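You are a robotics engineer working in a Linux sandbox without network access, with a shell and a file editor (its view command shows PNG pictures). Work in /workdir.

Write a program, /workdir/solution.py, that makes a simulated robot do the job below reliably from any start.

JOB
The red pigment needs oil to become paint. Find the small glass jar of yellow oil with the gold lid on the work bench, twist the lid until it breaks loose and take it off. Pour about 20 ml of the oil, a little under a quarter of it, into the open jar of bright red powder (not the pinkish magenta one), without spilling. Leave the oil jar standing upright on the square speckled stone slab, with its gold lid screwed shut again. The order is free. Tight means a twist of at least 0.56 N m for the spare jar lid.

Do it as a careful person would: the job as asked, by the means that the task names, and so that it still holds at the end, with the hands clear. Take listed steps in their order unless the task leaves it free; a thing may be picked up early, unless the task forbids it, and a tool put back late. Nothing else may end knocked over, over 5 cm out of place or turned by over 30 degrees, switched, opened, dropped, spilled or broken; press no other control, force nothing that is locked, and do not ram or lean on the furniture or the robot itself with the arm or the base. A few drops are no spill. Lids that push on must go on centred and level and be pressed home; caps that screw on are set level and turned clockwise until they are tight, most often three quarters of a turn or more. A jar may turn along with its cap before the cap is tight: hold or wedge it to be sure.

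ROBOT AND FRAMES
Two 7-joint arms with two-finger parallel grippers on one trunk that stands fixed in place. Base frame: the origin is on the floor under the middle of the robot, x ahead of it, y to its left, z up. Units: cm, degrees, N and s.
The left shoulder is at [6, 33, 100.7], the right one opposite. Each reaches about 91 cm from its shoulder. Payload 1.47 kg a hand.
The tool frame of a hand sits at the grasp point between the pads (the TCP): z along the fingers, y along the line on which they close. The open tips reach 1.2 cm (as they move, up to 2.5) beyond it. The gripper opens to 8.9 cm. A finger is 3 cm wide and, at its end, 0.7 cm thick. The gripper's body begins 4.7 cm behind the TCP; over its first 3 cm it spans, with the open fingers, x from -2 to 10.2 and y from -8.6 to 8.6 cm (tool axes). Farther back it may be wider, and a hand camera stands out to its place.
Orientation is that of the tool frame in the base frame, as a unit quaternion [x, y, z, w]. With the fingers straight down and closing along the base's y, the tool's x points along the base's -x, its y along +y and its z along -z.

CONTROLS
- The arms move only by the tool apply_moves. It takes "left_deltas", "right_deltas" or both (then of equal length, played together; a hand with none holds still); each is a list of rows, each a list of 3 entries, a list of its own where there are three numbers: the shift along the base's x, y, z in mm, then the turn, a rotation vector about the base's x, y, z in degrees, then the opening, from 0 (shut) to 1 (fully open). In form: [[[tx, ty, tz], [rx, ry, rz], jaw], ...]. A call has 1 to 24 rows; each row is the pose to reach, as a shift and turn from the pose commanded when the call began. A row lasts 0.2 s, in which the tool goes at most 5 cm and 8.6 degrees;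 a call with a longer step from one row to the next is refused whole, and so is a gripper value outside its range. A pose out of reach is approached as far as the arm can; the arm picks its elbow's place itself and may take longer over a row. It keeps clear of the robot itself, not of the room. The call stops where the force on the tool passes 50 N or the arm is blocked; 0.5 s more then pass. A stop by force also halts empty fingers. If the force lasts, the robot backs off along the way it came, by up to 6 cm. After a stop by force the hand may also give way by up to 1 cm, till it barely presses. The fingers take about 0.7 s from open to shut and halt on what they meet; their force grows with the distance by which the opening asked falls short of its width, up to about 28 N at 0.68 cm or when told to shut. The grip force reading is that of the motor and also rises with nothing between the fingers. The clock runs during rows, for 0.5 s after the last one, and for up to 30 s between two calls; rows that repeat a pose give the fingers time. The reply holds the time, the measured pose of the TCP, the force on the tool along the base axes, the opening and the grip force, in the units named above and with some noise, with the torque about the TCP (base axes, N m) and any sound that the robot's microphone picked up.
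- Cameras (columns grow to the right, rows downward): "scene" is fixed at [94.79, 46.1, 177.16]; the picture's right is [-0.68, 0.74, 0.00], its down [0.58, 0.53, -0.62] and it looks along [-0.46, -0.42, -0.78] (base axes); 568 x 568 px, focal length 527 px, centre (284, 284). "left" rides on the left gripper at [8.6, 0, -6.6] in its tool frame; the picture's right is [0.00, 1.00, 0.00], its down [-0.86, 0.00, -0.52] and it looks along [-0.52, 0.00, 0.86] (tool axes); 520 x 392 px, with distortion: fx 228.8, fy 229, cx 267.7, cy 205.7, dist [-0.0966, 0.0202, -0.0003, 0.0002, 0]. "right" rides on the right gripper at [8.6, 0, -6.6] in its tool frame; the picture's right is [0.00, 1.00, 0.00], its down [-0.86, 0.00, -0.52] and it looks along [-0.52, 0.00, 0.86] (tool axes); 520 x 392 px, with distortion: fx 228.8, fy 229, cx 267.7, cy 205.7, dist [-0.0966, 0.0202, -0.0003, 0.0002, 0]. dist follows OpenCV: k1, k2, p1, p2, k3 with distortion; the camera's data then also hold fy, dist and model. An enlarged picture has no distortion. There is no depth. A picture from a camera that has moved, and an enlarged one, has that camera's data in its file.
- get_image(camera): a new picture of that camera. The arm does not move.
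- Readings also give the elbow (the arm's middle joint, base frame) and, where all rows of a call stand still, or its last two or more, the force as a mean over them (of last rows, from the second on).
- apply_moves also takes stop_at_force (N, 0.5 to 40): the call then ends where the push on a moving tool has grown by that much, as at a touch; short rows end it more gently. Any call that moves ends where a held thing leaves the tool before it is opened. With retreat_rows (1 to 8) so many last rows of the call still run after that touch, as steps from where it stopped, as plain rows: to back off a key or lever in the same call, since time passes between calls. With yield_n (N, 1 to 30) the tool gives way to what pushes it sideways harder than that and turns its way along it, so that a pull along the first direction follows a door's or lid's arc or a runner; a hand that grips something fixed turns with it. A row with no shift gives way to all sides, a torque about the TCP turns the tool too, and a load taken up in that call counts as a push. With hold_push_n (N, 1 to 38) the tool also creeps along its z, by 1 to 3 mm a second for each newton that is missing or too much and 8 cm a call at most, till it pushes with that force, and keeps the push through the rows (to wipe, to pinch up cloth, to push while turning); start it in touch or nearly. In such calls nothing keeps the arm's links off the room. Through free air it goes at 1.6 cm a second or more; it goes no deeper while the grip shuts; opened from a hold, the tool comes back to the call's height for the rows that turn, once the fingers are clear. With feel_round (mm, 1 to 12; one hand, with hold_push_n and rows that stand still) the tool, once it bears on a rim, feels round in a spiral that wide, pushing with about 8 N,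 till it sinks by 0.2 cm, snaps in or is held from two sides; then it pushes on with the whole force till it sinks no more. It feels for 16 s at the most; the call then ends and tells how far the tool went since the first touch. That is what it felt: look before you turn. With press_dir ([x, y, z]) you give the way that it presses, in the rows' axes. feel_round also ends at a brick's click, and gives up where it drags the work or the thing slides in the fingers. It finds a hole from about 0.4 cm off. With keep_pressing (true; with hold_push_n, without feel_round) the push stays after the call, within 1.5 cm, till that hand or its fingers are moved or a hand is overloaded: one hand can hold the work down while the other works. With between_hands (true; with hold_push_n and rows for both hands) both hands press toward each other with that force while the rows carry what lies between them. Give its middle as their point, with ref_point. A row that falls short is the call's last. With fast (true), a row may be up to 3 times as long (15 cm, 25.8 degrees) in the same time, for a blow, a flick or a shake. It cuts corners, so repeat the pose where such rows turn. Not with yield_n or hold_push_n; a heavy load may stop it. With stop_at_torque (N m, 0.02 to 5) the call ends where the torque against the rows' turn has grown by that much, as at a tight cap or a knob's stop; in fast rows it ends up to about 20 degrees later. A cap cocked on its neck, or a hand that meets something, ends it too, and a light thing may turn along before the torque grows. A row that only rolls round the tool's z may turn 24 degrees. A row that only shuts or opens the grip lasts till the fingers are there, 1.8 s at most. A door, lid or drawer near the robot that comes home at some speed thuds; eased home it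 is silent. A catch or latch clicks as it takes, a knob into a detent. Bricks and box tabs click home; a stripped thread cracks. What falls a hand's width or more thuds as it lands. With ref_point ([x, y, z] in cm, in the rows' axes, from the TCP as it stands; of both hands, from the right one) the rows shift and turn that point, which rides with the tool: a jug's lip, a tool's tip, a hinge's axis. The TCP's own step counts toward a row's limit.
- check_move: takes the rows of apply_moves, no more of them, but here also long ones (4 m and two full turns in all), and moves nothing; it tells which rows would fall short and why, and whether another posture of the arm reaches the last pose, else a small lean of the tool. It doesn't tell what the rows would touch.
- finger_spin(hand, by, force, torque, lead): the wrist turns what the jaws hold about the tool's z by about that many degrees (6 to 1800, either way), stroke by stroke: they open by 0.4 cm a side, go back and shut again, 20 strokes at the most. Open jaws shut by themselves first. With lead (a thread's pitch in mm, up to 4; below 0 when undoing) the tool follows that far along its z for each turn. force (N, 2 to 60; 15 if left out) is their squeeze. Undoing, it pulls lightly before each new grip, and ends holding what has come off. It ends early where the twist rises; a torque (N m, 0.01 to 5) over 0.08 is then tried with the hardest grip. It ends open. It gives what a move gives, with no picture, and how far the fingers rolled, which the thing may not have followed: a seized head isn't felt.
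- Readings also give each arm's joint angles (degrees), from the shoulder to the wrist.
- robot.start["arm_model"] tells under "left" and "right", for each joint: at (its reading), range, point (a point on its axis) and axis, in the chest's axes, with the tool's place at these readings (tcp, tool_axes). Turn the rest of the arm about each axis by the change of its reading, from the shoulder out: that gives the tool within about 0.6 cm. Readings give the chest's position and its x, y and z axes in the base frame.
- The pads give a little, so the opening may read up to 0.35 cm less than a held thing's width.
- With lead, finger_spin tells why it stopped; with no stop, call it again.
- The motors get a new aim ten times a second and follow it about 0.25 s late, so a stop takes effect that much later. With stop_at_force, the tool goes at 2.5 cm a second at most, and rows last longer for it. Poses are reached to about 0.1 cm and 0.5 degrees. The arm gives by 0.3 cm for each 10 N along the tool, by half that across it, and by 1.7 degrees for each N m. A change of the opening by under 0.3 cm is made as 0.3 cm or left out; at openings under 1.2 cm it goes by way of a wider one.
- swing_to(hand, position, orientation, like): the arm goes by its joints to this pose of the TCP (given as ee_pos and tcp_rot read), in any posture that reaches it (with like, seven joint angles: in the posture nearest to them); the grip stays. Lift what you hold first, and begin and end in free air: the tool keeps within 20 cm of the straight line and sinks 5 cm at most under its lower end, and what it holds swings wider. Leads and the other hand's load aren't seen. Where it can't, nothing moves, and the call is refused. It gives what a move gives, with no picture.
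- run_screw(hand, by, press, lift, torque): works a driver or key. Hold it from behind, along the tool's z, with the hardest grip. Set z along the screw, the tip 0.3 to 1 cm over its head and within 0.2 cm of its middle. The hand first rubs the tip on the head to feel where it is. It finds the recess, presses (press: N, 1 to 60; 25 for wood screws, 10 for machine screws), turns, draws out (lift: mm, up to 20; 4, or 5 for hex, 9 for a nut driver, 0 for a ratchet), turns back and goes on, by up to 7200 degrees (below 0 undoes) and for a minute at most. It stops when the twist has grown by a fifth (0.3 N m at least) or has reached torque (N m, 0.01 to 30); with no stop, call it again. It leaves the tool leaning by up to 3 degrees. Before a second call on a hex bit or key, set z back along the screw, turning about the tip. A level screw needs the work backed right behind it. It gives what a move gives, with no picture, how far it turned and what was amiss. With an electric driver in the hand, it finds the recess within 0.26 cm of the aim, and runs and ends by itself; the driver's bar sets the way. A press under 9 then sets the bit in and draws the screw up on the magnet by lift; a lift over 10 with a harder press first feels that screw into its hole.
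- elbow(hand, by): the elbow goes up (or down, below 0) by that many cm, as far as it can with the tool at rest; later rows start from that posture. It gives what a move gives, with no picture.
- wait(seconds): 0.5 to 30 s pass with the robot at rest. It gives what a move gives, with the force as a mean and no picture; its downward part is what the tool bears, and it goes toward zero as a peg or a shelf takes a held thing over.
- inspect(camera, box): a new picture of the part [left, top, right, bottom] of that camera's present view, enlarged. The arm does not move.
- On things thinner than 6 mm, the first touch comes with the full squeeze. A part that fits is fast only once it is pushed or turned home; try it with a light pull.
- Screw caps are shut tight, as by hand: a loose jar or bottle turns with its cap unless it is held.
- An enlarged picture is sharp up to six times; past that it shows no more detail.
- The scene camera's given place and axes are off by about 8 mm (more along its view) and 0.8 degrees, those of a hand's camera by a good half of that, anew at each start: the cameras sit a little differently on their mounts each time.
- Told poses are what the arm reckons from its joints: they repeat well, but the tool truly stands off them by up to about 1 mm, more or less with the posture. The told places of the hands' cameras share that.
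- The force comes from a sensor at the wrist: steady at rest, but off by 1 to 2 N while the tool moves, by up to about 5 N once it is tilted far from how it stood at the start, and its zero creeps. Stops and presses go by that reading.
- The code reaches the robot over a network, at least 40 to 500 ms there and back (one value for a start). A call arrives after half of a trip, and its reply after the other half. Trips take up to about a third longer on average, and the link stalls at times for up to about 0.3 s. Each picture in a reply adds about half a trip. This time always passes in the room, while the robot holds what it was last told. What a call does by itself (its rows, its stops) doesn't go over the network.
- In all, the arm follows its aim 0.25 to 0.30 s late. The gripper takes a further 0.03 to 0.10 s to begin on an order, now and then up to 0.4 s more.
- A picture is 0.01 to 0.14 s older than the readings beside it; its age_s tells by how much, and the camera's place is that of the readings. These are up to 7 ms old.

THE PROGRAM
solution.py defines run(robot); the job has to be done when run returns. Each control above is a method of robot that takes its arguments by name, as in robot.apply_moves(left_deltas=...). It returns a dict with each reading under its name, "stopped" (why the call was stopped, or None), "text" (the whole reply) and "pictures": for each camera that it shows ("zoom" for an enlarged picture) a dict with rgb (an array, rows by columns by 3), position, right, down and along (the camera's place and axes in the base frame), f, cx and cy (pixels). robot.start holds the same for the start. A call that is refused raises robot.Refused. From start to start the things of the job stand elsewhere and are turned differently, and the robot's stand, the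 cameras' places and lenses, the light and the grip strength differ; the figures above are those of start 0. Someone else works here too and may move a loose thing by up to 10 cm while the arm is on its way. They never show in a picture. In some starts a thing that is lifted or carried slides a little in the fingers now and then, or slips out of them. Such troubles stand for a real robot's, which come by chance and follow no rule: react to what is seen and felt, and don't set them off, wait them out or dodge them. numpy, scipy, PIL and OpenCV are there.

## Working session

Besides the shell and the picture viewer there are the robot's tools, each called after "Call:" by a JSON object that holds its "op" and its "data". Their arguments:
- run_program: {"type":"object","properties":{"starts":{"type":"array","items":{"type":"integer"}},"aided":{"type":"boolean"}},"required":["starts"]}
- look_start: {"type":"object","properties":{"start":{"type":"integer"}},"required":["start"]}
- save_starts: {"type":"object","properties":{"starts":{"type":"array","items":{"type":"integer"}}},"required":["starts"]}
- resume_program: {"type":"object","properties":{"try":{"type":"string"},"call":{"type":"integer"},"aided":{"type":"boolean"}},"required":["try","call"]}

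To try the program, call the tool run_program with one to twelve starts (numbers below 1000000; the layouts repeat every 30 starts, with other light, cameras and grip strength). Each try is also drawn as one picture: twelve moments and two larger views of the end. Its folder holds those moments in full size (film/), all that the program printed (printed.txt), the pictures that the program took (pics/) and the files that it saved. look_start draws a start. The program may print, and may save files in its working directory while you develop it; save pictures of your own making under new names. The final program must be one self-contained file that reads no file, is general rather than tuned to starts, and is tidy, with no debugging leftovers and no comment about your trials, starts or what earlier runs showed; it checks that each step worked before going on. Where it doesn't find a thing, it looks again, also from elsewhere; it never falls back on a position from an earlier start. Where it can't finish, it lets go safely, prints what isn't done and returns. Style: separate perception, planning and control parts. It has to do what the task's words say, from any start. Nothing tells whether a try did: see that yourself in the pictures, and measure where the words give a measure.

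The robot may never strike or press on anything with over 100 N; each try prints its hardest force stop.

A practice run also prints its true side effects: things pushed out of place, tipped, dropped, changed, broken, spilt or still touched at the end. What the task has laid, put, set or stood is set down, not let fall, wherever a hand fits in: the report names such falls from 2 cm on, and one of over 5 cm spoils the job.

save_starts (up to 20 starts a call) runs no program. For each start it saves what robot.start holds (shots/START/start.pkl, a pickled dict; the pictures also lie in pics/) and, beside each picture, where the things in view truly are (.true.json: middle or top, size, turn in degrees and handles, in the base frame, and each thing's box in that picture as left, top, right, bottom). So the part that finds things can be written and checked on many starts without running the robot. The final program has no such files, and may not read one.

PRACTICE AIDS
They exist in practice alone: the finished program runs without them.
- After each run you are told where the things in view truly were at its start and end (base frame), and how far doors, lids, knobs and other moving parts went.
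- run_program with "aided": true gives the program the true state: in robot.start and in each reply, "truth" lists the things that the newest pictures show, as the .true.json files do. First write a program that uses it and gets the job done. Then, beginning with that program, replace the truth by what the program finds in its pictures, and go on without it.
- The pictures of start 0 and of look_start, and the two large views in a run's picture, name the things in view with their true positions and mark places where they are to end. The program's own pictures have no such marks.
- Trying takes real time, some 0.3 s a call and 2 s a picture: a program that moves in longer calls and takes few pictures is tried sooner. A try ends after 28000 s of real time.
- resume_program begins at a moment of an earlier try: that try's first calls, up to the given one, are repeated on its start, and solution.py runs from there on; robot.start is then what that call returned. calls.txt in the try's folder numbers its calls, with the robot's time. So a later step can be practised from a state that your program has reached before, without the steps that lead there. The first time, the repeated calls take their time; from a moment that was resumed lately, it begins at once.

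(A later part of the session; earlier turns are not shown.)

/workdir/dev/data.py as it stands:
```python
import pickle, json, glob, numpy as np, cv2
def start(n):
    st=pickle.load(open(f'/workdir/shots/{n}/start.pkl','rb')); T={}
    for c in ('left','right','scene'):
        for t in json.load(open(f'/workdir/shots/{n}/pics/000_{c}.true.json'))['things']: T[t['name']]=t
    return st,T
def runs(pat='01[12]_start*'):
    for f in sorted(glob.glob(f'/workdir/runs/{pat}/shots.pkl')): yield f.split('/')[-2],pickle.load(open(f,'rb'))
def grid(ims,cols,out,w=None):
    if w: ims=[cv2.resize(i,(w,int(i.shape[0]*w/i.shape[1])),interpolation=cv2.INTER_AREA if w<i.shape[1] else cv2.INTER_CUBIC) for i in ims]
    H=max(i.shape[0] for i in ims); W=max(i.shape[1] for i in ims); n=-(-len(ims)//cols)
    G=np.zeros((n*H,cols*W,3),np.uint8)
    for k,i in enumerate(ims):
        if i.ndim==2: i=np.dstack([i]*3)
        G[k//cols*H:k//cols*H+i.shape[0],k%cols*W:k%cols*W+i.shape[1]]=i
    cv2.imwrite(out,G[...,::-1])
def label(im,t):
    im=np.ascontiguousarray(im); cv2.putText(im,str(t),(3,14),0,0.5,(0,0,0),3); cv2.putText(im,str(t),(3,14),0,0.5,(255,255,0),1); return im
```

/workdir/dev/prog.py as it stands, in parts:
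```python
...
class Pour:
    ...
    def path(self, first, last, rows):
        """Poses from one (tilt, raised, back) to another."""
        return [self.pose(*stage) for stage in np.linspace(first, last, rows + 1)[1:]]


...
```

Call:
{"op": "run_program", "data": {"starts": [14,15,16,17,5,12], "aided": true}}

```text
start 14: the program ran to its end; ended at 373 s after 234 calls; force stops 0; side effects: none; picture: runs/019_start14/film.png
truly, at the start (base frame, cm): spare jar middle [48.0, -28.0, 90.3], turned 130.0 degrees; red pigment jar middle [73.2, -23.3, 91.7], turned -90.0 degrees; granite grinding slab middle [65.9, 28.1, 87.0], turned -1.0 degrees; spare jar lid middle [48.0, -28.0, 94.3], turned 130.0 degrees
truly, at the end (base frame, cm): spare jar middle [66.6, 27.6, 92.3], turned -161.0 degrees; red pigment jar middle [73.2, -23.3, 91.7], turned -90.0 degrees; granite grinding slab middle [65.9, 28.1, 87.0], turned -2.0 degrees; spare jar lid middle [66.6, 27.6, 96.3], turned -102.0 degrees; porcelain muller middle [63.5, 46.0, 91.1], turned -90.0 degrees; pigment spoon middle [70.0, 12.5, 86.7], turned 5.0 degrees; dish of linseed oil middle [74.5, 46.5, 87.5], turned -90.0 degrees; left hot plate heat dial middle [89.8, 37.5, 90.3], turned to 210.0 degrees (shut 210.0, open 0.0); right hot plate heat dial middle [89.8, 17.5, 90.3], turned to 210.0 degrees (shut 210.0, open 0.0); weighing dish middle [50.0, 44.0, 87.5], turned -90.0 degrees; water bath pan middle [97.7, 33.1, 97.6], turned -140.0 degrees; open empty jar middle [85.5, 53.0, 90.3], turned -90.0 degrees; navy jar lid middle [73.4, -1.9, 86.5], turned -90.0 degrees; hot plate middle [102.5, 27.5, 90.2], turned -90.0 degrees; blue-stained jar lid middle [80.5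, -2.6, 86.5], turned 90.0 degrees; red-stained jar lid middle [69.7, -13.7, 86.5], turned 90.0 degrees
truly, parts that move: right hot plate heat dial turns from 210 (shut) to 0 (open) degrees: 210 at the start, 210 to 210 on the way, 210 at the end; left hot plate heat dial turns from 210 (shut) to 0 (open) degrees: 210 at the start, 210 to 210 on the way, 210 at the end
Poured 20.3 ml of oil so far.
All steps are done.
END calls 234 sim 369.4 real 1084 pics 88 {'get_image': 152, 'swing_to': 35, 'apply_moves': 812, 'inspect': 21, 'check_move': 3, 'wait': 52}

start 15: the program ran to its end; ended at 721 s after 633 calls; force stops 0; side effects: none; picture: runs/019_start15/film.png
truly, at the start (base frame, cm): spare jar middle [38.0, -19.7, 90.3], turned 63.0 degrees; red pigment jar middle [73.2, -23.3, 91.7], turned -90.0 degrees; granite grinding slab middle [71.5, 28.5, 87.0], turned -87.0 degrees; spare jar lid middle [38.0, -19.7, 94.3], turned 63.0 degrees
truly, at the end (base frame, cm): spare jar middle [70.2, 28.0, 92.3], turned 124.0 degrees; red pigment jar middle [73.2, -23.3, 91.7], turned -90.0 degrees; granite grinding slab middle [71.5, 28.5, 87.0], turned -87.0 degrees; spare jar lid middle [70.2, 28.0, 96.3], turned -178.0 degrees; porcelain muller middle [63.5, 46.0, 91.1], turned -90.0 degrees; pigment spoon middle [70.0, 12.5, 86.7], turned 5.0 degrees; left hot plate heat dial middle [89.9, 37.5, 90.3], turned to 210.0 degrees (shut 210.0, open 0.0); dish of linseed oil middle [74.5, 46.5, 87.5], turned -90.0 degrees; right hot plate heat dial middle [89.9, 17.5, 90.3], turned to 210.0 degrees (shut 210.0, open 0.0); weighing dish middle [50.0, 44.0, 87.5], turned -90.0 degrees; water bath pan middle [97.7, 33.0, 97.6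], turned -140.0 degrees; open empty jar middle [85.5, 53.0, 90.3], turned -90.0 degrees; navy jar lid middle [73.4, -1.9, 86.5], turned -90.0 degrees; hot plate middle [102.5, 27.5, 90.2], turned -90.0 degrees; blue-stained jar lid middle [80.5, -2.6, 86.5], turned 90.0 degrees; mug of ochre chips middle [73.0, 65.0, 90.0], turned 110.0 degrees
truly, parts that move: right hot plate heat dial turns from 210 (shut) to 0 (open) degrees: 210 at the start, 210 to 210 on the way, 210 at the end; left hot plate heat dial turns from 210 (shut) to 0 (open) degrees: 210 at the start, 210 to 210 on the way, 210 at the end
Poured 17.7 ml of oil so far.
Poured 22.9 ml of oil so far.
All steps are done.
END calls 633 sim 719.5 real 2424 pics 268 {'get_image': 377, 'swing_to': 35, 'apply_moves': 1853, 'inspect': 30, 'check_move': 12, 'wait': 98}

start 16: the program ran to its end; ended at 518 s after 400 calls; force stops 0; side effects: none; picture: runs/019_start16/film.png
truly, at the start (base frame, cm): spare jar middle [41.0, -6.9, 90.3], turned 57.0 degrees; red pigment jar middle [68.2, -18.3, 91.7], turned -90.0 degrees; granite grinding slab middle [66.5, 33.5, 87.0], turned -87.0 degrees; spare jar lid middle [41.0, -6.9, 94.3], turned 57.0 degrees
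truly, at the end (base frame, cm): spare jar middle [66.0, 33.5, 92.3], turned 103.0 degrees; red pigment jar middle [68.2, -18.3, 91.7], turned -90.0 degrees; granite grinding slab middle [66.5, 33.5, 87.0], turned -87.0 degrees; spare jar lid middle [66.0, 33.5, 96.3], turned 163.0 degrees; porcelain muller middle [58.5, 51.0, 91.1], turned -90.0 degrees; pigment spoon middle [65.2, 17.6, 86.7], turned 4.0 degrees; left hot plate heat dial middle [84.9, 42.5, 90.3], turned to 210.0 degrees (shut 210.0, open 0.0); right hot plate heat dial middle [84.9, 22.5, 90.3], turned to 210.0 degrees (shut 210.0, open 0.0); dish of linseed oil middle [69.5, 51.5, 87.5], turned -90.0 degrees; water bath pan middle [92.7, 38.0, 97.6], turned -140.0 degrees; weighing dish middle [45.0, 49.0, 87.5], turned -90.0 degrees; open empty jar middle [80.5, 58.0, 90.3], turned -90.0 degrees; hot plate middle [97.5, 32.5, 90.2], turned -90.0 degrees; navy jar lid middle [68.4, 3.1, 86.5], turned -90.0 degrees; red-stained jar lid middle [64.7, -8.8, 86.5], turned 90.0 degrees; blue-stained jar lid middle [75.5, 2.4, 86.5], turned 90.0 degrees
truly, parts that move: right hot plate heat dial turns from 210 (shut) to 0 (open) degrees: 210 at the start, 210 to 210 on the way, 210 at the end; left hot plate heat dial turns from 210 (shut) to 0 (open) degrees: 210 at the start, 210 to 210 on the way, 210 at the end
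Poured 17.7 ml of oil so far.
Poured 22.6 ml of oil so far.
All steps are done.
END calls 400 sim 515.8 real 1606 pics 152 {'get_image': 201, 'swing_to': 30, 'apply_moves': 1257, 'inspect': 27, 'check_move': 4, 'wait': 72}

start 17: the program ran to its end; ended at 339 s after 231 calls; force stops 0; side effects: none; picture: runs/019_start17/film.png
truly, at the start (base frame, cm): spare jar middle [39.2, -31.9, 90.3], turned 14.0 degrees; red pigment jar middle [73.2, -23.3, 91.7], turned -90.0 degrees; granite grinding slab middle [71.5, 28.5, 87.0], turned -87.0 degrees; spare jar lid middle [39.2, -31.9, 94.3], turned 14.0 degrees
truly, at the end (base frame, cm): spare jar middle [69.7, 28.2, 92.3], turned 72.0 degrees; red pigment jar middle [73.2, -23.3, 91.7], turned -90.0 degrees; granite grinding slab middle [71.5, 28.5, 87.0], turned -87.0 degrees; spare jar lid middle [69.7, 28.2, 96.3], turned 165.0 degrees; porcelain muller middle [63.5, 46.0, 91.1], turned -90.0 degrees; pigment spoon middle [70.0, 12.5, 86.7], turned 5.0 degrees; left hot plate heat dial middle [89.9, 37.5, 90.3], turned to 210.0 degrees (shut 210.0, open 0.0); dish of linseed oil middle [74.5, 46.5, 87.5], turned -90.0 degrees; right hot plate heat dial middle [89.9, 17.5, 90.3], turned to 210.0 degrees (shut 210.0, open 0.0); weighing dish middle [50.0, 44.0, 87.5], turned -90.0 degrees; water bath pan middle [97.7, 33.0, 97.6], turned -140.0 degrees; open empty jar middle [85.5, 53.0, 90.3], turned -90.0 degrees; navy jar lid middle [73.4, -1.9, 86.5], turned -90.0 degrees; hot plate middle [102.5, 27.5, 90.2], turned -90.0 degrees; blue-stained jar lid middle [80.5, -2.6, 86.5], turned 90.0 degrees; mug of ochre chips middle [73.0, 65.0, 90.0], turned 110.0 degrees
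truly, parts that move: right hot plate heat dial turns from 210 (shut) to 0 (open) degrees: 210 at the start, 210 to 210 on the way, 210 at the end; left hot plate heat dial turns from 210 (shut) to 0 (open) degrees: 210 at the start, 210 to 210 on the way, 210 at the end
Poured 18.8 ml of oil so far.
All steps are done.
END calls 231 sim 336.8 real 1033 pics 87 {'get_image': 134, 'swing_to': 34, 'apply_moves': 781, 'inspect': 16, 'check_move': 2, 'wait': 57}

start 5: the program ran to its end; ended at 294 s after 241 calls; force stops 0; side effects: none; picture: runs/019_start5/film.png
truly, at the start (base frame, cm): spare jar middle [51.5, -8.1, 90.3], turned 126.0 degrees; red pigment jar middle [73.2, -23.3, 91.7], turned -90.0 degrees; granite grinding slab middle [51.6, 27.7, 87.0], turned -178.0 degrees; spare jar lid middle [51.5, -8.1, 94.3], turned 126.0 degrees
truly, at the end (base frame, cm): spare jar middle [51.4, 28.7, 92.3], turned 175.0 degrees; red pigment jar middle [73.2, -23.3, 91.7], turned -90.0 degrees; granite grinding slab middle [51.6, 27.7, 87.0], turned -178.0 degrees; spare jar lid middle [51.4, 28.7, 96.3], turned -128.0 degrees; weighing dish middle [50.0, 44.0, 87.5], turned -90.0 degrees; porcelain muller middle [63.5, 46.0, 91.1], turned -90.0 degrees; pigment spoon middle [70.0, 12.5, 86.7], turned 5.0 degrees; dish of linseed oil middle [74.5, 46.5, 87.5], turned -90.0 degrees; pestle middle [45.7, 62.9, 95.4], turned -34.0 degrees; mortar middle [48.6, 61.0, 90.5], turned -60.0 degrees; red-stained jar lid middle [69.7, -13.8, 86.5], turned 90.0 degrees
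truly, parts that move: right hot plate heat dial turns from 210 (shut) to 0 (open) degrees: 210 at the start, 210 to 210 on the way, 210 at the end; left hot plate heat dial turns from 210 (shut) to 0 (open) degrees: 210 at the start, 210 to 210 on the way, 210 at the end
Poured 19.7 ml of oil so far.
All steps are done.
END calls 241 sim 293.2 real 914 pics 90 {'get_image': 100, 'swing_to': 34, 'apply_moves': 712, 'inspect': 13, 'check_move': 1, 'wait': 45}

start 12: the program ran to its end; ended at 332 s after 249 calls; force stops 0; side effects: none; picture: runs/019_start12/film.png
truly, at the start (base frame, cm): spare jar middle [52.6, -14.3, 90.3], turned -157.0 degrees; red pigment jar middle [50.1, -34.3, 91.7], turned -128.0 degrees; granite grinding slab middle [78.3, 22.0, 87.0], turned 85.0 degrees; spare jar lid middle [52.6, -14.3, 94.3], turned -157.0 degrees
truly, at the end (base frame, cm): spare jar middle [75.1, 21.5, 92.3], turned -112.0 degrees; red pigment jar middle [50.1, -34.3, 91.7], turned -128.0 degrees; granite grinding slab middle [78.3, 22.0, 87.0], turned 85.0 degrees; spare jar lid middle [75.1, 21.5, 96.3], turned -47.0 degrees; porcelain muller middle [63.5, 41.0, 91.1], turned -90.0 degrees; pigment spoon middle [70.0, 7.5, 86.7], turned 5.0 degrees; left hot plate heat dial middle [89.9, 32.5, 90.3], turned to 210.0 degrees (shut 210.0, open 0.0); right hot plate heat dial middle [89.9, 12.5, 90.3], turned to 210.0 degrees (shut 210.0, open 0.0); dish of linseed oil middle [74.5, 41.5, 87.5], turned -90.0 degrees; weighing dish middle [50.0, 39.0, 87.5], turned -90.0 degrees; water bath pan middle [97.7, 28.0, 97.6], turned -140.0 degrees; open empty jar middle [85.5, 48.0, 90.3], turned -90.0 degrees; navy jar lid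 middle [73.4, -6.9, 86.5], turned -90.0 degrees; hot plate middle [102.5, 22.5, 90.2], turned -90.0 degrees; blue-stained jar lid middle [80.5, -7.6, 86.5], turned 90.0 degrees; mug of ochre chips middle [73.0, 60.0, 90.0], turned 110.0 degrees
truly, parts that move: right hot plate heat dial turns from 210 (shut) to 0 (open) degrees: 210 at the start, 210 to 210 on the way, 210 at the end; left hot plate heat dial turns from 210 (shut) to 0 (open) degrees: 210 at the start, 210 to 210 on the way, 210 at the end
Poured 17.9 ml of oil so far.
Poured 23.7 ml of oil so far.
All steps are done.
END calls 249 sim 330.1 real 1097 pics 92 {'get_image': 112, 'swing_to': 36, 'apply_moves': 824, 'inspect': 16, 'check_move': 3, 'wait': 96}
```

```bash
cd /workdir; awk '/_lay_lid_down -> True/{f=1} f' runs/019_start15/log.txt | grep -v "locate_jar\|grip right\|level 3\|level 2" | cut -c1-150 | head -150
```

```text
  [75] _lay_lid_down -> True
[75 t=103.0] Holder.release
[77 t=104.0] Holder.read_level
  [83] read_level -> 3.570000000000043
[84 t=106.3] Holder.grip_again
[91 t=113.9] Pourer.pour_at 65.3621998792354 70.49481682344258
[91 t=113.9] Pourer._lifting_place Station(place=array([46.12,  0.04]), azimuth=65)
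  [92] _lifting_place -> [ 56. -20.]
[92 t=113.9] Holder.carry_to [ 56. -20.]
  [93] fit rim in mouth_in_hand at [45.78 -0.65 94.74] err [-0.03 -0.02  0.19] lean 9.2 sup 0.73
[93 t=113.9] Holder.release
[95 t=115.7] Holder.grip_again
  [103] fit rim in mouth_in_hand at [45.99 -0.06 94.61] err [0.08 0.08 0.01] lean 2.2 sup 0.81
  [106] fit rim in mouth_in_hand at [49.58 -7.24 95.87] err [0.08 0.08 0.07] lean 3.3 sup 0.83
  [108] fit rim in mouth_in_hand at [ 53.2  -14.31  95.83] err [0.06 0.04 0.03] lean 2.1 sup 0.85
  [110] fit rim in mouth_in_hand at [ 55.93 -20.26  95.86] err [0.09 0.03 0.08] lean 4.3 sup 0.75
[110 t=134.3] Pourer._lift
  [112] fit rim in mouth_in_hand at [ 55.81 -20.41 112.1 ] err [-0.03 -0.11  0.12] lean 4.6 sup 0.60
  [112] _lift -> True
[112 t=139.4] Pourer._aim
  [117] fit red in _see_red_jar at [ 73.29 -23.29  86.  ] err [ 0.09  0.01 -0.  ] lean 0.0 sup 0.51
  [120] fit red in _see_red_jar at [ 74.69 -22.67  85.97] err [ 1.49  0.63 -0.03] lean 0.0 sup 0.26
  [123] fit red in _see_red_jar at [ 74.91 -22.16  85.97] err [ 1.71  1.14 -0.03] lean 0.0 sup 0.27
  [132] fit red in _see_red_jar at [ 73.32 -23.33  86.  ] err [ 0.12 -0.03  0.  ] lean 0.0 sup 0.49
  [135] fit red in _see_red_jar at [ 73.94 -23.46  85.96] err [ 0.74 -0.16 -0.04] lean 0.0 sup 0.17
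  [136] _aim -> False
[136 t=154.0] Pourer._come_down
[141 t=164.6] Pourer._lifting_place Station(place=array([46.12,  0.04]), azimuth=65)
  [142] _lifting_place -> [ 56. -20.]
[142 t=164.6] Holder.carry_to [ 56. -20.]
  [143] fit rim in mouth_in_hand at [ 55.9  -20.14  95.84] err [ 0.03 -0.01  0.04] lean 3.5 sup 0.79
[143 t=164.6] Pourer._lift
  [145] fit rim in mouth_in_hand at [ 55.77 -20.56 112.11] err [-0.04 -0.2   0.23] lean 5.4 sup 0.60
  [145] _lift -> True
[145 t=169.7] Pourer._aim
  [150] fit red in _see_red_jar at [ 73.26 -23.32  86.  ] err [ 0.06 -0.02 -0.  ] lean 0.0 sup 0.47
  [153] fit red in _see_red_jar at [ 73.26 -23.36  86.02] err [ 0.06 -0.06  0.02] lean 0.0 sup 0.48
  [156] fit red in _see_red_jar at [ 74.33 -23.2   85.96] err [ 1.13  0.1  -0.04] lean 0.0 sup 0.12
  [165] fit red in _see_red_jar at [ 74.86 -22.09  85.98] err [ 1.66  1.21 -0.02] lean 0.0 sup 0.25
  [168] fit red in _see_red_jar at [ 73.28 -23.29  86.  ] err [ 0.08  0.01 -0.  ] lean 0.0 sup 0.49
  [169] _aim -> False
[169 t=184.5] Pourer._come_down
[174 t=194.8] Pourer._lifting_place Station(place=array([46.12,  0.04]), azimuth=65)
  [175] _lifting_place -> [ 56. -20.]
[175 t=194.8] Holder.carry_to [ 56. -20.]
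  [176] fit rim in mouth_in_hand at [ 55.97 -20.2   95.88] err [ 0.01 -0.02  0.09] lean 4.1 sup 0.71
[176 t=194.8] Pourer._lift
  [178] fit rim in mouth_in_hand at [ 55.83 -20.42 112.17] err [-0.06 -0.3   0.28] lean 3.3 sup 0.57
  [178] _lift -> True
[178 t=199.9] Pourer._aim
  [183] fit red in _see_red_jar at [ 73.29 -23.32  86.02] err [ 0.09 -0.02  0.02] lean 0.0 sup 0.49
  [186] fit red in _see_red_jar at [ 74.54 -23.    85.96] err [ 1.34  0.3  -0.04] lean 0.0 sup 0.16
  [189] fit red in _see_red_jar at [ 73.27 -23.32  86.  ] err [ 0.07 -0.02 -0.  ] lean 0.0 sup 0.49
  [198] fit red in _see_red_jar at [ 73.27 -23.32  86.01] err [ 0.07 -0.02  0.01] lean 0.0 sup 0.49
  [201] fit red in _see_red_jar at [ 74.84 -22.32  85.97] err [ 1.64  0.98 -0.03] lean 0.0 sup 0.24
  [202] _aim -> False
[202 t=214.6] Pourer._come_down
[207 t=225.2] Holder.carry_to [46.12  0.04]
  [208] fit rim in mouth_in_hand at [ 55.96 -20.2   95.92] err [ 0.03 -0.05  0.13] lean 2.2 sup 0.69
  [210] fit rim in mouth_in_hand at [ 52.36 -12.93  95.87] err [0.04 0.02 0.07] lean 2.2 sup 0.87
  [212] fit rim in mouth_in_hand at [48.81 -5.74 95.81] err [-0.   -0.    0.02] lean 2.3 sup 0.85
  [214] fit rim in mouth_in_hand at [46.12 -0.14 95.74] err [ 0.1  -0.    0.05] lean 2.2 sup 0.73
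[214 t=237.0] Holder.release
    STOP 215 apply_moves stopped in row 6 (right hand): the force on the tool changed by as much as was asked; the commanded pose now lies on the row'
[217 t=240.5] Holder.read_level
  [223] read_level -> 3.5850000000000426
[224 t=242.9] Holder.grip_again
[231 t=250.6] Pourer.pour_at 65.25002805142728 70.49481682344258
[231 t=250.6] Pourer._lifting_place Station(place=array([46.29, -0.03]), azimuth=65)
  [232] _lifting_place -> [ 56. -20.]
[232 t=250.6] Holder.carry_to [ 56. -20.]
  [233] fit rim in mouth_in_hand at [46.21 -0.16 94.63] err [-0.01 -0.02  0.04] lean 2.1 sup 0.87
  [236] fit rim in mouth_in_hand at [49.69 -7.35 95.85] err [0.05 0.01 0.05] lean 2.2 sup 0.85
  [238] fit rim in mouth_in_hand at [ 53.25 -14.6   95.78] err [ 0.06  0.03 -0.01] lean 3.3 sup 0.88
  [240] fit rim in mouth_in_hand at [ 55.88 -20.24  95.82] err [-0.03 -0.03  0.02] lean 3.0 sup 0.65
[240 t=264.3] Pourer._lift
  SLIDE 241 269.3 right spare jar [-0.55 -0.   -0.08] tilt 4 w 6.53 z [102.4, 111.7]
  [242] fit rim in mouth_in_hand at [ 55.98 -20.01 111.22] err [ 0.07  0.08 -0.18] lean 0.1 sup 0.73
  [242] _lift -> False
[242 t=269.3] Pourer._come_down
[244 t=274.6] Pourer._lifting_place Station(place=array([46.29, -0.03]), azimuth=65)
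  [245] _lifting_place -> [ 56. -20.]
[245 t=274.6] Holder.carry_to [ 56. -20.]
  [246] fit rim in mouth_in_hand at [ 55.77 -20.48  95.17] err [ 0.09  0.13 -0.09] lean 7.4 sup 0.74
[246 t=274.6] Holder.release
    STOP 247 apply_moves stopped in row 4 (right hand): the force on the tool changed by as much as was asked; the commanded pose now lies on the row'
[249 t=277.4] Holder.grip_again
  [256] fit rim in mouth_in_hand at [ 56.02 -20.02  94.6 ] err [0.01 0.09 0.01] lean 3.0 sup 0.79
[256 t=282.0] Pourer._lift
  [258] fit rim in mouth_in_hand at [ 55.85 -20.42 112.11] err [-0.05 -0.17  0.24] lean 6.5 sup 0.65
  [258] _lift -> False
[258 t=287.7] Pourer._come_down
[260 t=293.0] Pourer._lifting_place Station(place=array([46.29, -0.03]), azimuth=65)
  [261] _lifting_place -> [ 56. -20.]
[261 t=293.0] Holder.carry_to [ 56. -20.]
  [262] fit rim in mouth_in_hand at [ 56.05 -20.02  95.86] err [-0.06  0.03  0.07] lean 3.5 sup 0.79
[262 t=293.0] Pourer._lift
  SLIDE 263 298.1 right spare jar [-0.48 -0.03 -0.  ] tilt 3 w 6.53 z [102.7, 111.8]
  [264] fit rim in mouth_in_hand at [ 56.19 -19.78 111.39] err [ 0.07  0.09 -0.11] lean 0.5 sup 0.79
  [264] _lift -> True
[264 t=298.1] Pourer._aim
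  [269] fit red in _see_red_jar at [ 74.73 -22.3   85.97] err [ 1.53  1.   -0.03] lean 0.0 sup 0.24
  [272] fit red in _see_red_jar at [ 74.67 -22.38  85.97] err [ 1.47  0.92 -0.03] lean 0.0 sup 0.25
  [275] fit red in _see_red_jar at [ 74.7  -22.34  85.97] err [ 1.5   0.96 -0.03] lean 0.0 sup 0.24
  [284] fit red in _see_red_jar at [ 73.24 -23.31  85.95] err [ 0.04 -0.01 -0.05] lean 0.0 sup 0.59
  [286] fit red in _see_red_jar at [ 73.19 -23.18  85.92] err [-0.01  0.12 -0.08] lean 0.0 sup 0.98
  [288] _aim -> False
[288 t=314.1] Pourer._come_down
  SLIDE 290 317.2 right spare jar [-0.42 -0.02 -0.07] tilt 7 w 6.53 z [104.6, 114.2]
[293 t=324.6] Holder.carry_to [46.29 -0.03]
  [294] fit rim in mouth_in_hand at [ 55.85 -20.29  94.89] err [ 0.05 -0.03  0.01] lean 5.5 sup 0.93
[294 t=324.6] Holder.release
    STOP 295 apply_moves stopped in row 2 (right hand): the force on the tool changed by as much as was asked; the commanded pose now lies on the row'
[297 t=326.9] Holder.grip_again
  [304] fit rim in mouth_in_hand at [ 56.18 -19.83  94.65] err [0.03 0.06 0.08] lean 7.3 sup 0.75
  [307] fit rim in mouth_in_hand at [ 52.63 -12.51  95.72] err [0.02 0.01 0.03] lean 3.2 sup 0.83
  [309] fit rim in mouth_in_hand at [49.02 -5.39 95.76] err [ 0.09  0.07 -0.03] lean 2.3 sup 0.85
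  [311] fit rim in mouth_in_hand at [46.2  -0.23 95.85] err [ 0.03 -0.03  0.05] lean 3.2 sup 0.67
[311 t=344.6] Holder.release
    STOP 312 apply_moves stopped in row 7 (right hand): the force on the tool changed by as much as was asked; the commanded pose now lies on the row'
[314 t=347.9] Holder.read_level
  [320] read_level -> 3.5500000000000433
[321 t=350.4] Holder.grip_again
[328 t=358.0] Pourer.pour_at 65.5117623163129 70.49481682344258
[328 t=358.0] Pourer._lifting_place Station(place=array([46.34,  0.  ]), azimuth=65)
  [329] _lifting_place -> [ 56. -20.]
[329 t=358.0] Holder.carry_to [ 56. -20.]
  [330] fit rim in mouth_in_hand at [46.19 -0.31 94.68] err [ 0.02 -0.03  0.09] lean 4.2 sup 0.79
  [333] fit rim in mouth_in_hand at [49.58 -7.55 95.75] err [-0.02  0.01  0.07] lean 5.5 sup 0.75
  [335] fit rim in mouth_in_hand at [ 53.15 -14.72  95.8 ] err [ 0.03 -0.04  0.12] lean 5.7 sup 0.85
  [337] fit rim in mouth_in_hand at [ 55.83 -20.43  95.82] err [ 0.02 -0.06  0.14] lean 5.6 sup 0.67
[337 t=371.3] Pourer._lift
  [339] fit rim in mouth_in_hand at [ 55.74 -20.55 112.14] err [-0.07 -0.27  0.26] lean 5.6 sup 0.53
  [339] _lift -> False
[339 t=376.4] Pourer._come_down
[341 t=381.8] Pourer._lifting_place Station(place=array([46.34,  0.  ]), azimuth=65)
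  [342] _lifting_place -> [ 56. -20.]
[342 t=381.8] Holder.carry_to [ 56. -20.]
  [343] fit rim in mouth_in_hand at [ 55.79 -20.42  95.82] err [ 0.   -0.03  0.15] lean 7.0 sup 0.67
[343 t=381.8] Pourer._lift
  [345] fit rim in mouth_in_hand at [ 56.01 -19.89 111.88] err [ 0.03  0.03 -0.02] lean 0.4 sup 0.67
  [345] _lift -> True
[345 t=387.0] Pourer._aim
  [350] fit red in _see_red_jar at [ 73.67 -23.55  85.95] err [ 0.47 -0.25 -0.05] lean 0.0 sup 0.25
  [353] fit red in _see_red_jar at [ 73.22 -23.34  85.96] err [ 0.02 -0.04 -0.04] lean 0.0 sup 0.57
  [355] fit red in _see_red_jar at [ 73.17 -23.21  85.92] err [-0.03  0.09 -0.08] lean 0.0 sup 0.98
  [358] fit rim in mouth_in_hand at [ 70.87 -22.35 113.02] err [ 0.07 -0.14 -0.01] lean 45.2 sup 0.44
  [358] _aim -> True
[358 t=396.3] Pourer._tip 65.5117623163129 70.49481682344258
  [363] wait 6 tilt 70.31 J [ -5  29  -7 100  94  86 -58]
```

```bash
cd /workdir && for s in 12 16 15 17 14 5; do echo == $s; grep -E "read_level ->|_tip |wait 6|Poured|SLIDE|left the|_seek|-> False|MOVED" runs/019_start$s/log.txt | cut -c1-130; grep -B1 "_aim -> True" runs/019_start$s/log.txt | grep fit| cut -c1-130; done; grep -h "fit red" runs/019_start{12,14,16,17,5}/log.txt | cut -c1-130
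```

```text
== 12
  [80] read_level -> 3.560000000000043
[105 t=133.5] Pourer._tip 65.43698109777415 70.57503647642017
  [111] wait 6 tilt 70.92 J [ -5   1 -32 137  73 102 -69]
  [113] _tip -> 70.91641529490701
  [132] read_level -> 2.960000000000056
Poured 17.9 ml of oil so far.
[155 t=203.1] Pourer._tip 70.9287057090743 71.4989614707546
  [161] wait 6 tilt 71.73 J [ -5   1 -32 137  73 102 -68]
  [163] _tip -> 71.72510912887246
  [182] read_level -> 2.76500000000006
Poured 23.7 ml of oil so far.
  [105] fit rim in mouth_in_hand at [ 47.91 -32.98 112.96] err [ 0.05  0.13 -0.07] lean 45.2 sup 0.72
  [155] fit rim in mouth_in_hand at [ 47.88 -32.83 112.95] err [ 0.13  0.25 -0.1 ] lean 44.8 sup 0.77
== 16
  [81] read_level -> 3.560000000000043
  SLIDE 101 131.8 right spare jar [-1.34 -0.06  0.42] tilt 0 w 6.55 z [86.0, 94.6]
[132 t=166.3] Pourer._tip 65.43698109777415 70.57503647642017
  [138] wait 6 tilt 70.67 J [ -1  19  -6 114  97  82 -62]
  [140] _tip -> 70.67193759955302
  [163] read_level -> 2.965000000000056
Poured 17.7 ml of oil so far.
[224 t=283.3] Pourer._tip 70.6827917609363 71.29315734910539
  [230] wait 6 tilt 71.23 J [ -2  19  -5 114  97  82 -61]
  [232] _tip -> 71.23209271630596
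  [274] read_level -> 2.8000000000000593
Poured 22.6 ml of oil so far.
  SLIDE 325 422.6 left spare jar [-0.17  0.02  0.61] tilt 1 w 6.51 z [87.1, 95.8]
[326 t=422.6] Carrier._seek_even_ground [array([46.39, -0.61])] 87.8
  SLIDE 344 445.0 left spare jar [-0.47  0.1   1.96] tilt 0 w 6.44 z [86.0, 94.6]
[345 t=445.0] Carrier._seek_even_ground [array([50.58,  7.47])] 87.8
  SLIDE 363 468.5 left spare jar [-0.21  0.04  0.57] tilt 0 w 6.51 z [88.7, 97.3]
[364 t=468.5] Carrier._seek_even_ground [array([55.43, 15.46])] 89.3
  SLIDE 384 500.6 left spare jar [-0.11  0.04  0.5 ] tilt 0 w 6.51 z [88.7, 97.4]
  [132] fit rim in mouth_in_hand at [ 66.17 -16.29 112.88] err [-0.02  0.27 -0.06] lean 45.0 sup 0.58
  [224] fit rim in mouth_in_hand at [ 65.98 -16.24 112.87] err [-0.07  0.3  -0.04] lean 45.5 sup 0.64
== 15
  [83] read_level -> 3.570000000000043
  [136] _aim -> False
  [169] _aim -> False
  [202] _aim -> False
  [223] read_level -> 3.5850000000000426
  SLIDE 241 269.3 right spare jar [-0.55 -0.   -0.08] tilt 4 w 6.53 z [102.4, 111.7]
  [242] _lift -> False
  [258] _lift -> False
  SLIDE 263 298.1 right spare jar [-0.48 -0.03 -0.  ] tilt 3 w 6.53 z [102.7, 111.8]
  [288] _aim -> False
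  SLIDE 290 317.2 right spare jar [-0.42 -0.02 -0.07] tilt 7 w 6.53 z [104.6, 114.2]
  [320] read_level -> 3.5500000000000433
  [339] _lift -> False
[358 t=396.3] Pourer._tip 65.5117623163129 70.49481682344258
  [363] wait 6 tilt 70.31 J [ -5  29  -7 100  94  86 -58]
  [365] _tip -> 70.3127825819236
  SLIDE 370 424.1 right spare jar [-0.53  0.05  0.06] tilt 4 w 6.53 z [86.3, 95.5]
  [398] read_level -> 2.9750000000000556
Poured 17.7 ml of oil so far.
  SLIDE 412 468.4 right spare jar [-0.46  0.1  -0.05] tilt 3 w 6.53 z [86.5, 95.6]
  [441] _aim -> False
  SLIDE 466 526.1 right spare jar [-0.28  0.01 -0.02] tilt 45 w 6.53 z [104.7, 117.2]
  [481] _aim -> False
  SLIDE 503 563.9 right spare jar [-0.29  0.06 -0.06] tilt 2 w 6.53 z [102.9, 111.8]
[530 t=583.4] Pourer._tip 70.31779565879143 70.92816124696051
  [536] wait 6 tilt 71.33 J [ -5  29  -7  99  94  86 -56]
  [538] _tip -> 71.33384528800626
  SLIDE 545 615.4 right spare jar [-0.25 -0.02 -0.05] tilt 3 w 6.53 z [86.4, 95.5]
  SLIDE 549 623.1 right spare jar [-0.61 -0.04 -0.05] tilt 3 w 6.53 z [85.9, 94.9]
  [567] read_level -> 2.8000000000000593
Poured 22.9 ml of oil so far.
  SLIDE 620 708.0 left spare jar [-0.16 -0.02  0.45] tilt 0 w 6.53 z [88.7, 97.4]
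  [358] fit rim in mouth_in_hand at [ 70.87 -22.35 113.02] err [ 0.07 -0.14 -0.01] lean 45.2 sup 0.44
  [530] fit rim in mouth_in_hand at [ 70.86 -22.02 112.94] err [ 0.02 -0.13 -0.1 ] lean 45.1 sup 0.40
== 17
    STOP 77 apply_moves stopped in row 4 (left hand): the held thing left the tool; the commanded pose is now the measured one
  [89] read_level -> 3.575000000000043
[127 t=178.9] Pourer._tip 65.32480926996602 70.45470699695379
  [132] wait 6 tilt 70.27 J [ -5  29  -7 100  94  85 -58]
  [134] _tip -> 70.26743801733407
  SLIDE 136 201.2 right spare jar [-0.29 -0.   -0.09] tilt 2 w 6.51 z [104.5, 113.5]
  SLIDE 143 218.7 right spare jar [-0.47 -0.06 -0.08] tilt 5 w 6.51 z [86.2, 95.5]
  [167] read_level -> 2.9450000000000562
Poured 18.8 ml of oil so far.
  SLIDE 215 317.9 left spare jar [-0.15  0.04  0.4 ] tilt 0 w 6.51 z [88.9, 97.6]
  [127] fit rim in mouth_in_hand at [ 70.8  -22.37 112.95] err [-0.02 -0.19  0.03] lean 45.3 sup 0.67
== 14
  SLIDE 76 120.1 left spare jar lid [ 0.05  0.   -0.33] tilt 0 w 6.05 z [97.6, 98.6]
  [88] read_level -> 3.5550000000000432
[117 t=182.5] Pourer._tip 65.47437170704353 70.61514630290895
  [123] wait 6 tilt 70.86 J [ -4  29 -10 100  95  87 -57]
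  [125] _tip -> 70.85814000951741
  SLIDE 129 212.4 right spare jar [-0.27  0.01 -0.11] tilt 2 w 6.51 z [90.9, 99.8]
  [168] read_level -> 2.8750000000000577
Poured 20.3 ml of oil so far.
  SLIDE 183 288.1 left spare jar lid [ 0.    0.02 -0.48] tilt 0 w 6.05 z [97.6, 98.6]
  [117] fit rim in mouth_in_hand at [ 71.03 -21.64 112.73] err [ 0.09  0.46 -0.4 ] lean 45.1 sup 0.72
== 5
  [81] read_level -> 3.5400000000000436
[110 t=135.5] Pourer._tip 65.58654353485164 70.73547578237533
  [115] wait 6 tilt 70.73 J [ -4  29  -9 100  95  86 -57]
  [117] _tip -> 70.72987342008841
  SLIDE 118 153.8 right spare jar [-0.4  -0.08 -0.18] tilt 45 w 6.53 z [103.4, 114.9]
  SLIDE 134 174.0 right spare jar [-1.26  0.01  0.23] tilt 0 w 6.53 z [86.0, 94.6]
  [174] read_level -> 2.8800000000000576
Poured 19.7 ml of oil so far.
  SLIDE 186 224.7 left spare jar lid [-0.05 -0.01  0.47] tilt 1 w 6.09 z [96.7, 97.7]
  SLIDE 187 227.2 left spare jar lid [ 0.35 -0.02 -0.05] tilt 2 w 6.09 z [96.6, 97.9]
  [110] fit rim in mouth_in_hand at [ 71.1  -21.97 112.97] err [ 0.06 -0.17 -0.07] lean 45.1 sup 0.69
  [102] fit red in _see_red_jar at [ 50.14 -34.06  85.93] err [ 0.04  0.24 -0.07] lean 0.0 sup 0.98
  [152] fit red in _see_red_jar at [ 50.1  -34.07  85.94] err [ 0.    0.23 -0.06] lean 0.0 sup 0.98
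  [112] fit red in _see_red_jar at [ 73.21 -23.05  85.9 ] err [ 0.01  0.25 -0.1 ] lean 0.0 sup 0.96
  [114] fit red in _see_red_jar at [ 73.22 -23.09  85.89] err [ 0.02  0.21 -0.11] lean 0.0 sup 0.97
  [127] fit red in _see_red_jar at [ 68.19 -17.9   85.92] err [-0.01  0.4  -0.08] lean 0.0 sup 0.95
  [129] fit red in _see_red_jar at [ 68.15 -17.94  85.93] err [-0.05  0.36 -0.07] lean 0.0 sup 0.97
  [219] fit red in _see_red_jar at [ 68.16 -17.97  85.92] err [-0.04  0.33 -0.08] lean 0.0 sup 0.95
  [221] fit red in _see_red_jar at [ 68.1  -17.98  85.93] err [-0.1   0.32 -0.07] lean 0.0 sup 0.96
  [122] fit red in _see_red_jar at [ 73.2  -23.16  85.89] err [-0.    0.14 -0.11] lean 0.0 sup 0.75
  [124] fit red in _see_red_jar at [ 73.14 -23.16  85.9 ] err [-0.06  0.14 -0.1 ] lean 0.0 sup 0.97
  [107] fit red in _see_red_jar at [ 73.23 -23.18  85.92] err [ 0.03  0.12 -0.08] lean 0.0 sup 0.97
```

```bash
cd /workdir && python3 - <<'E'
import sys; sys.path.insert(0,'dev')
from data import *
d=pickle.load(open('runs/019_start15/shots.pkl','rb')); S={s['n']:s for s in d['shots']}
ims=[label(S[n]['pic']['rgb'].copy(),n) for n in (93,112,117,120,355,358)]
grid(ims,3,'pics/m2.png')
E
```

```text
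(no output)
```

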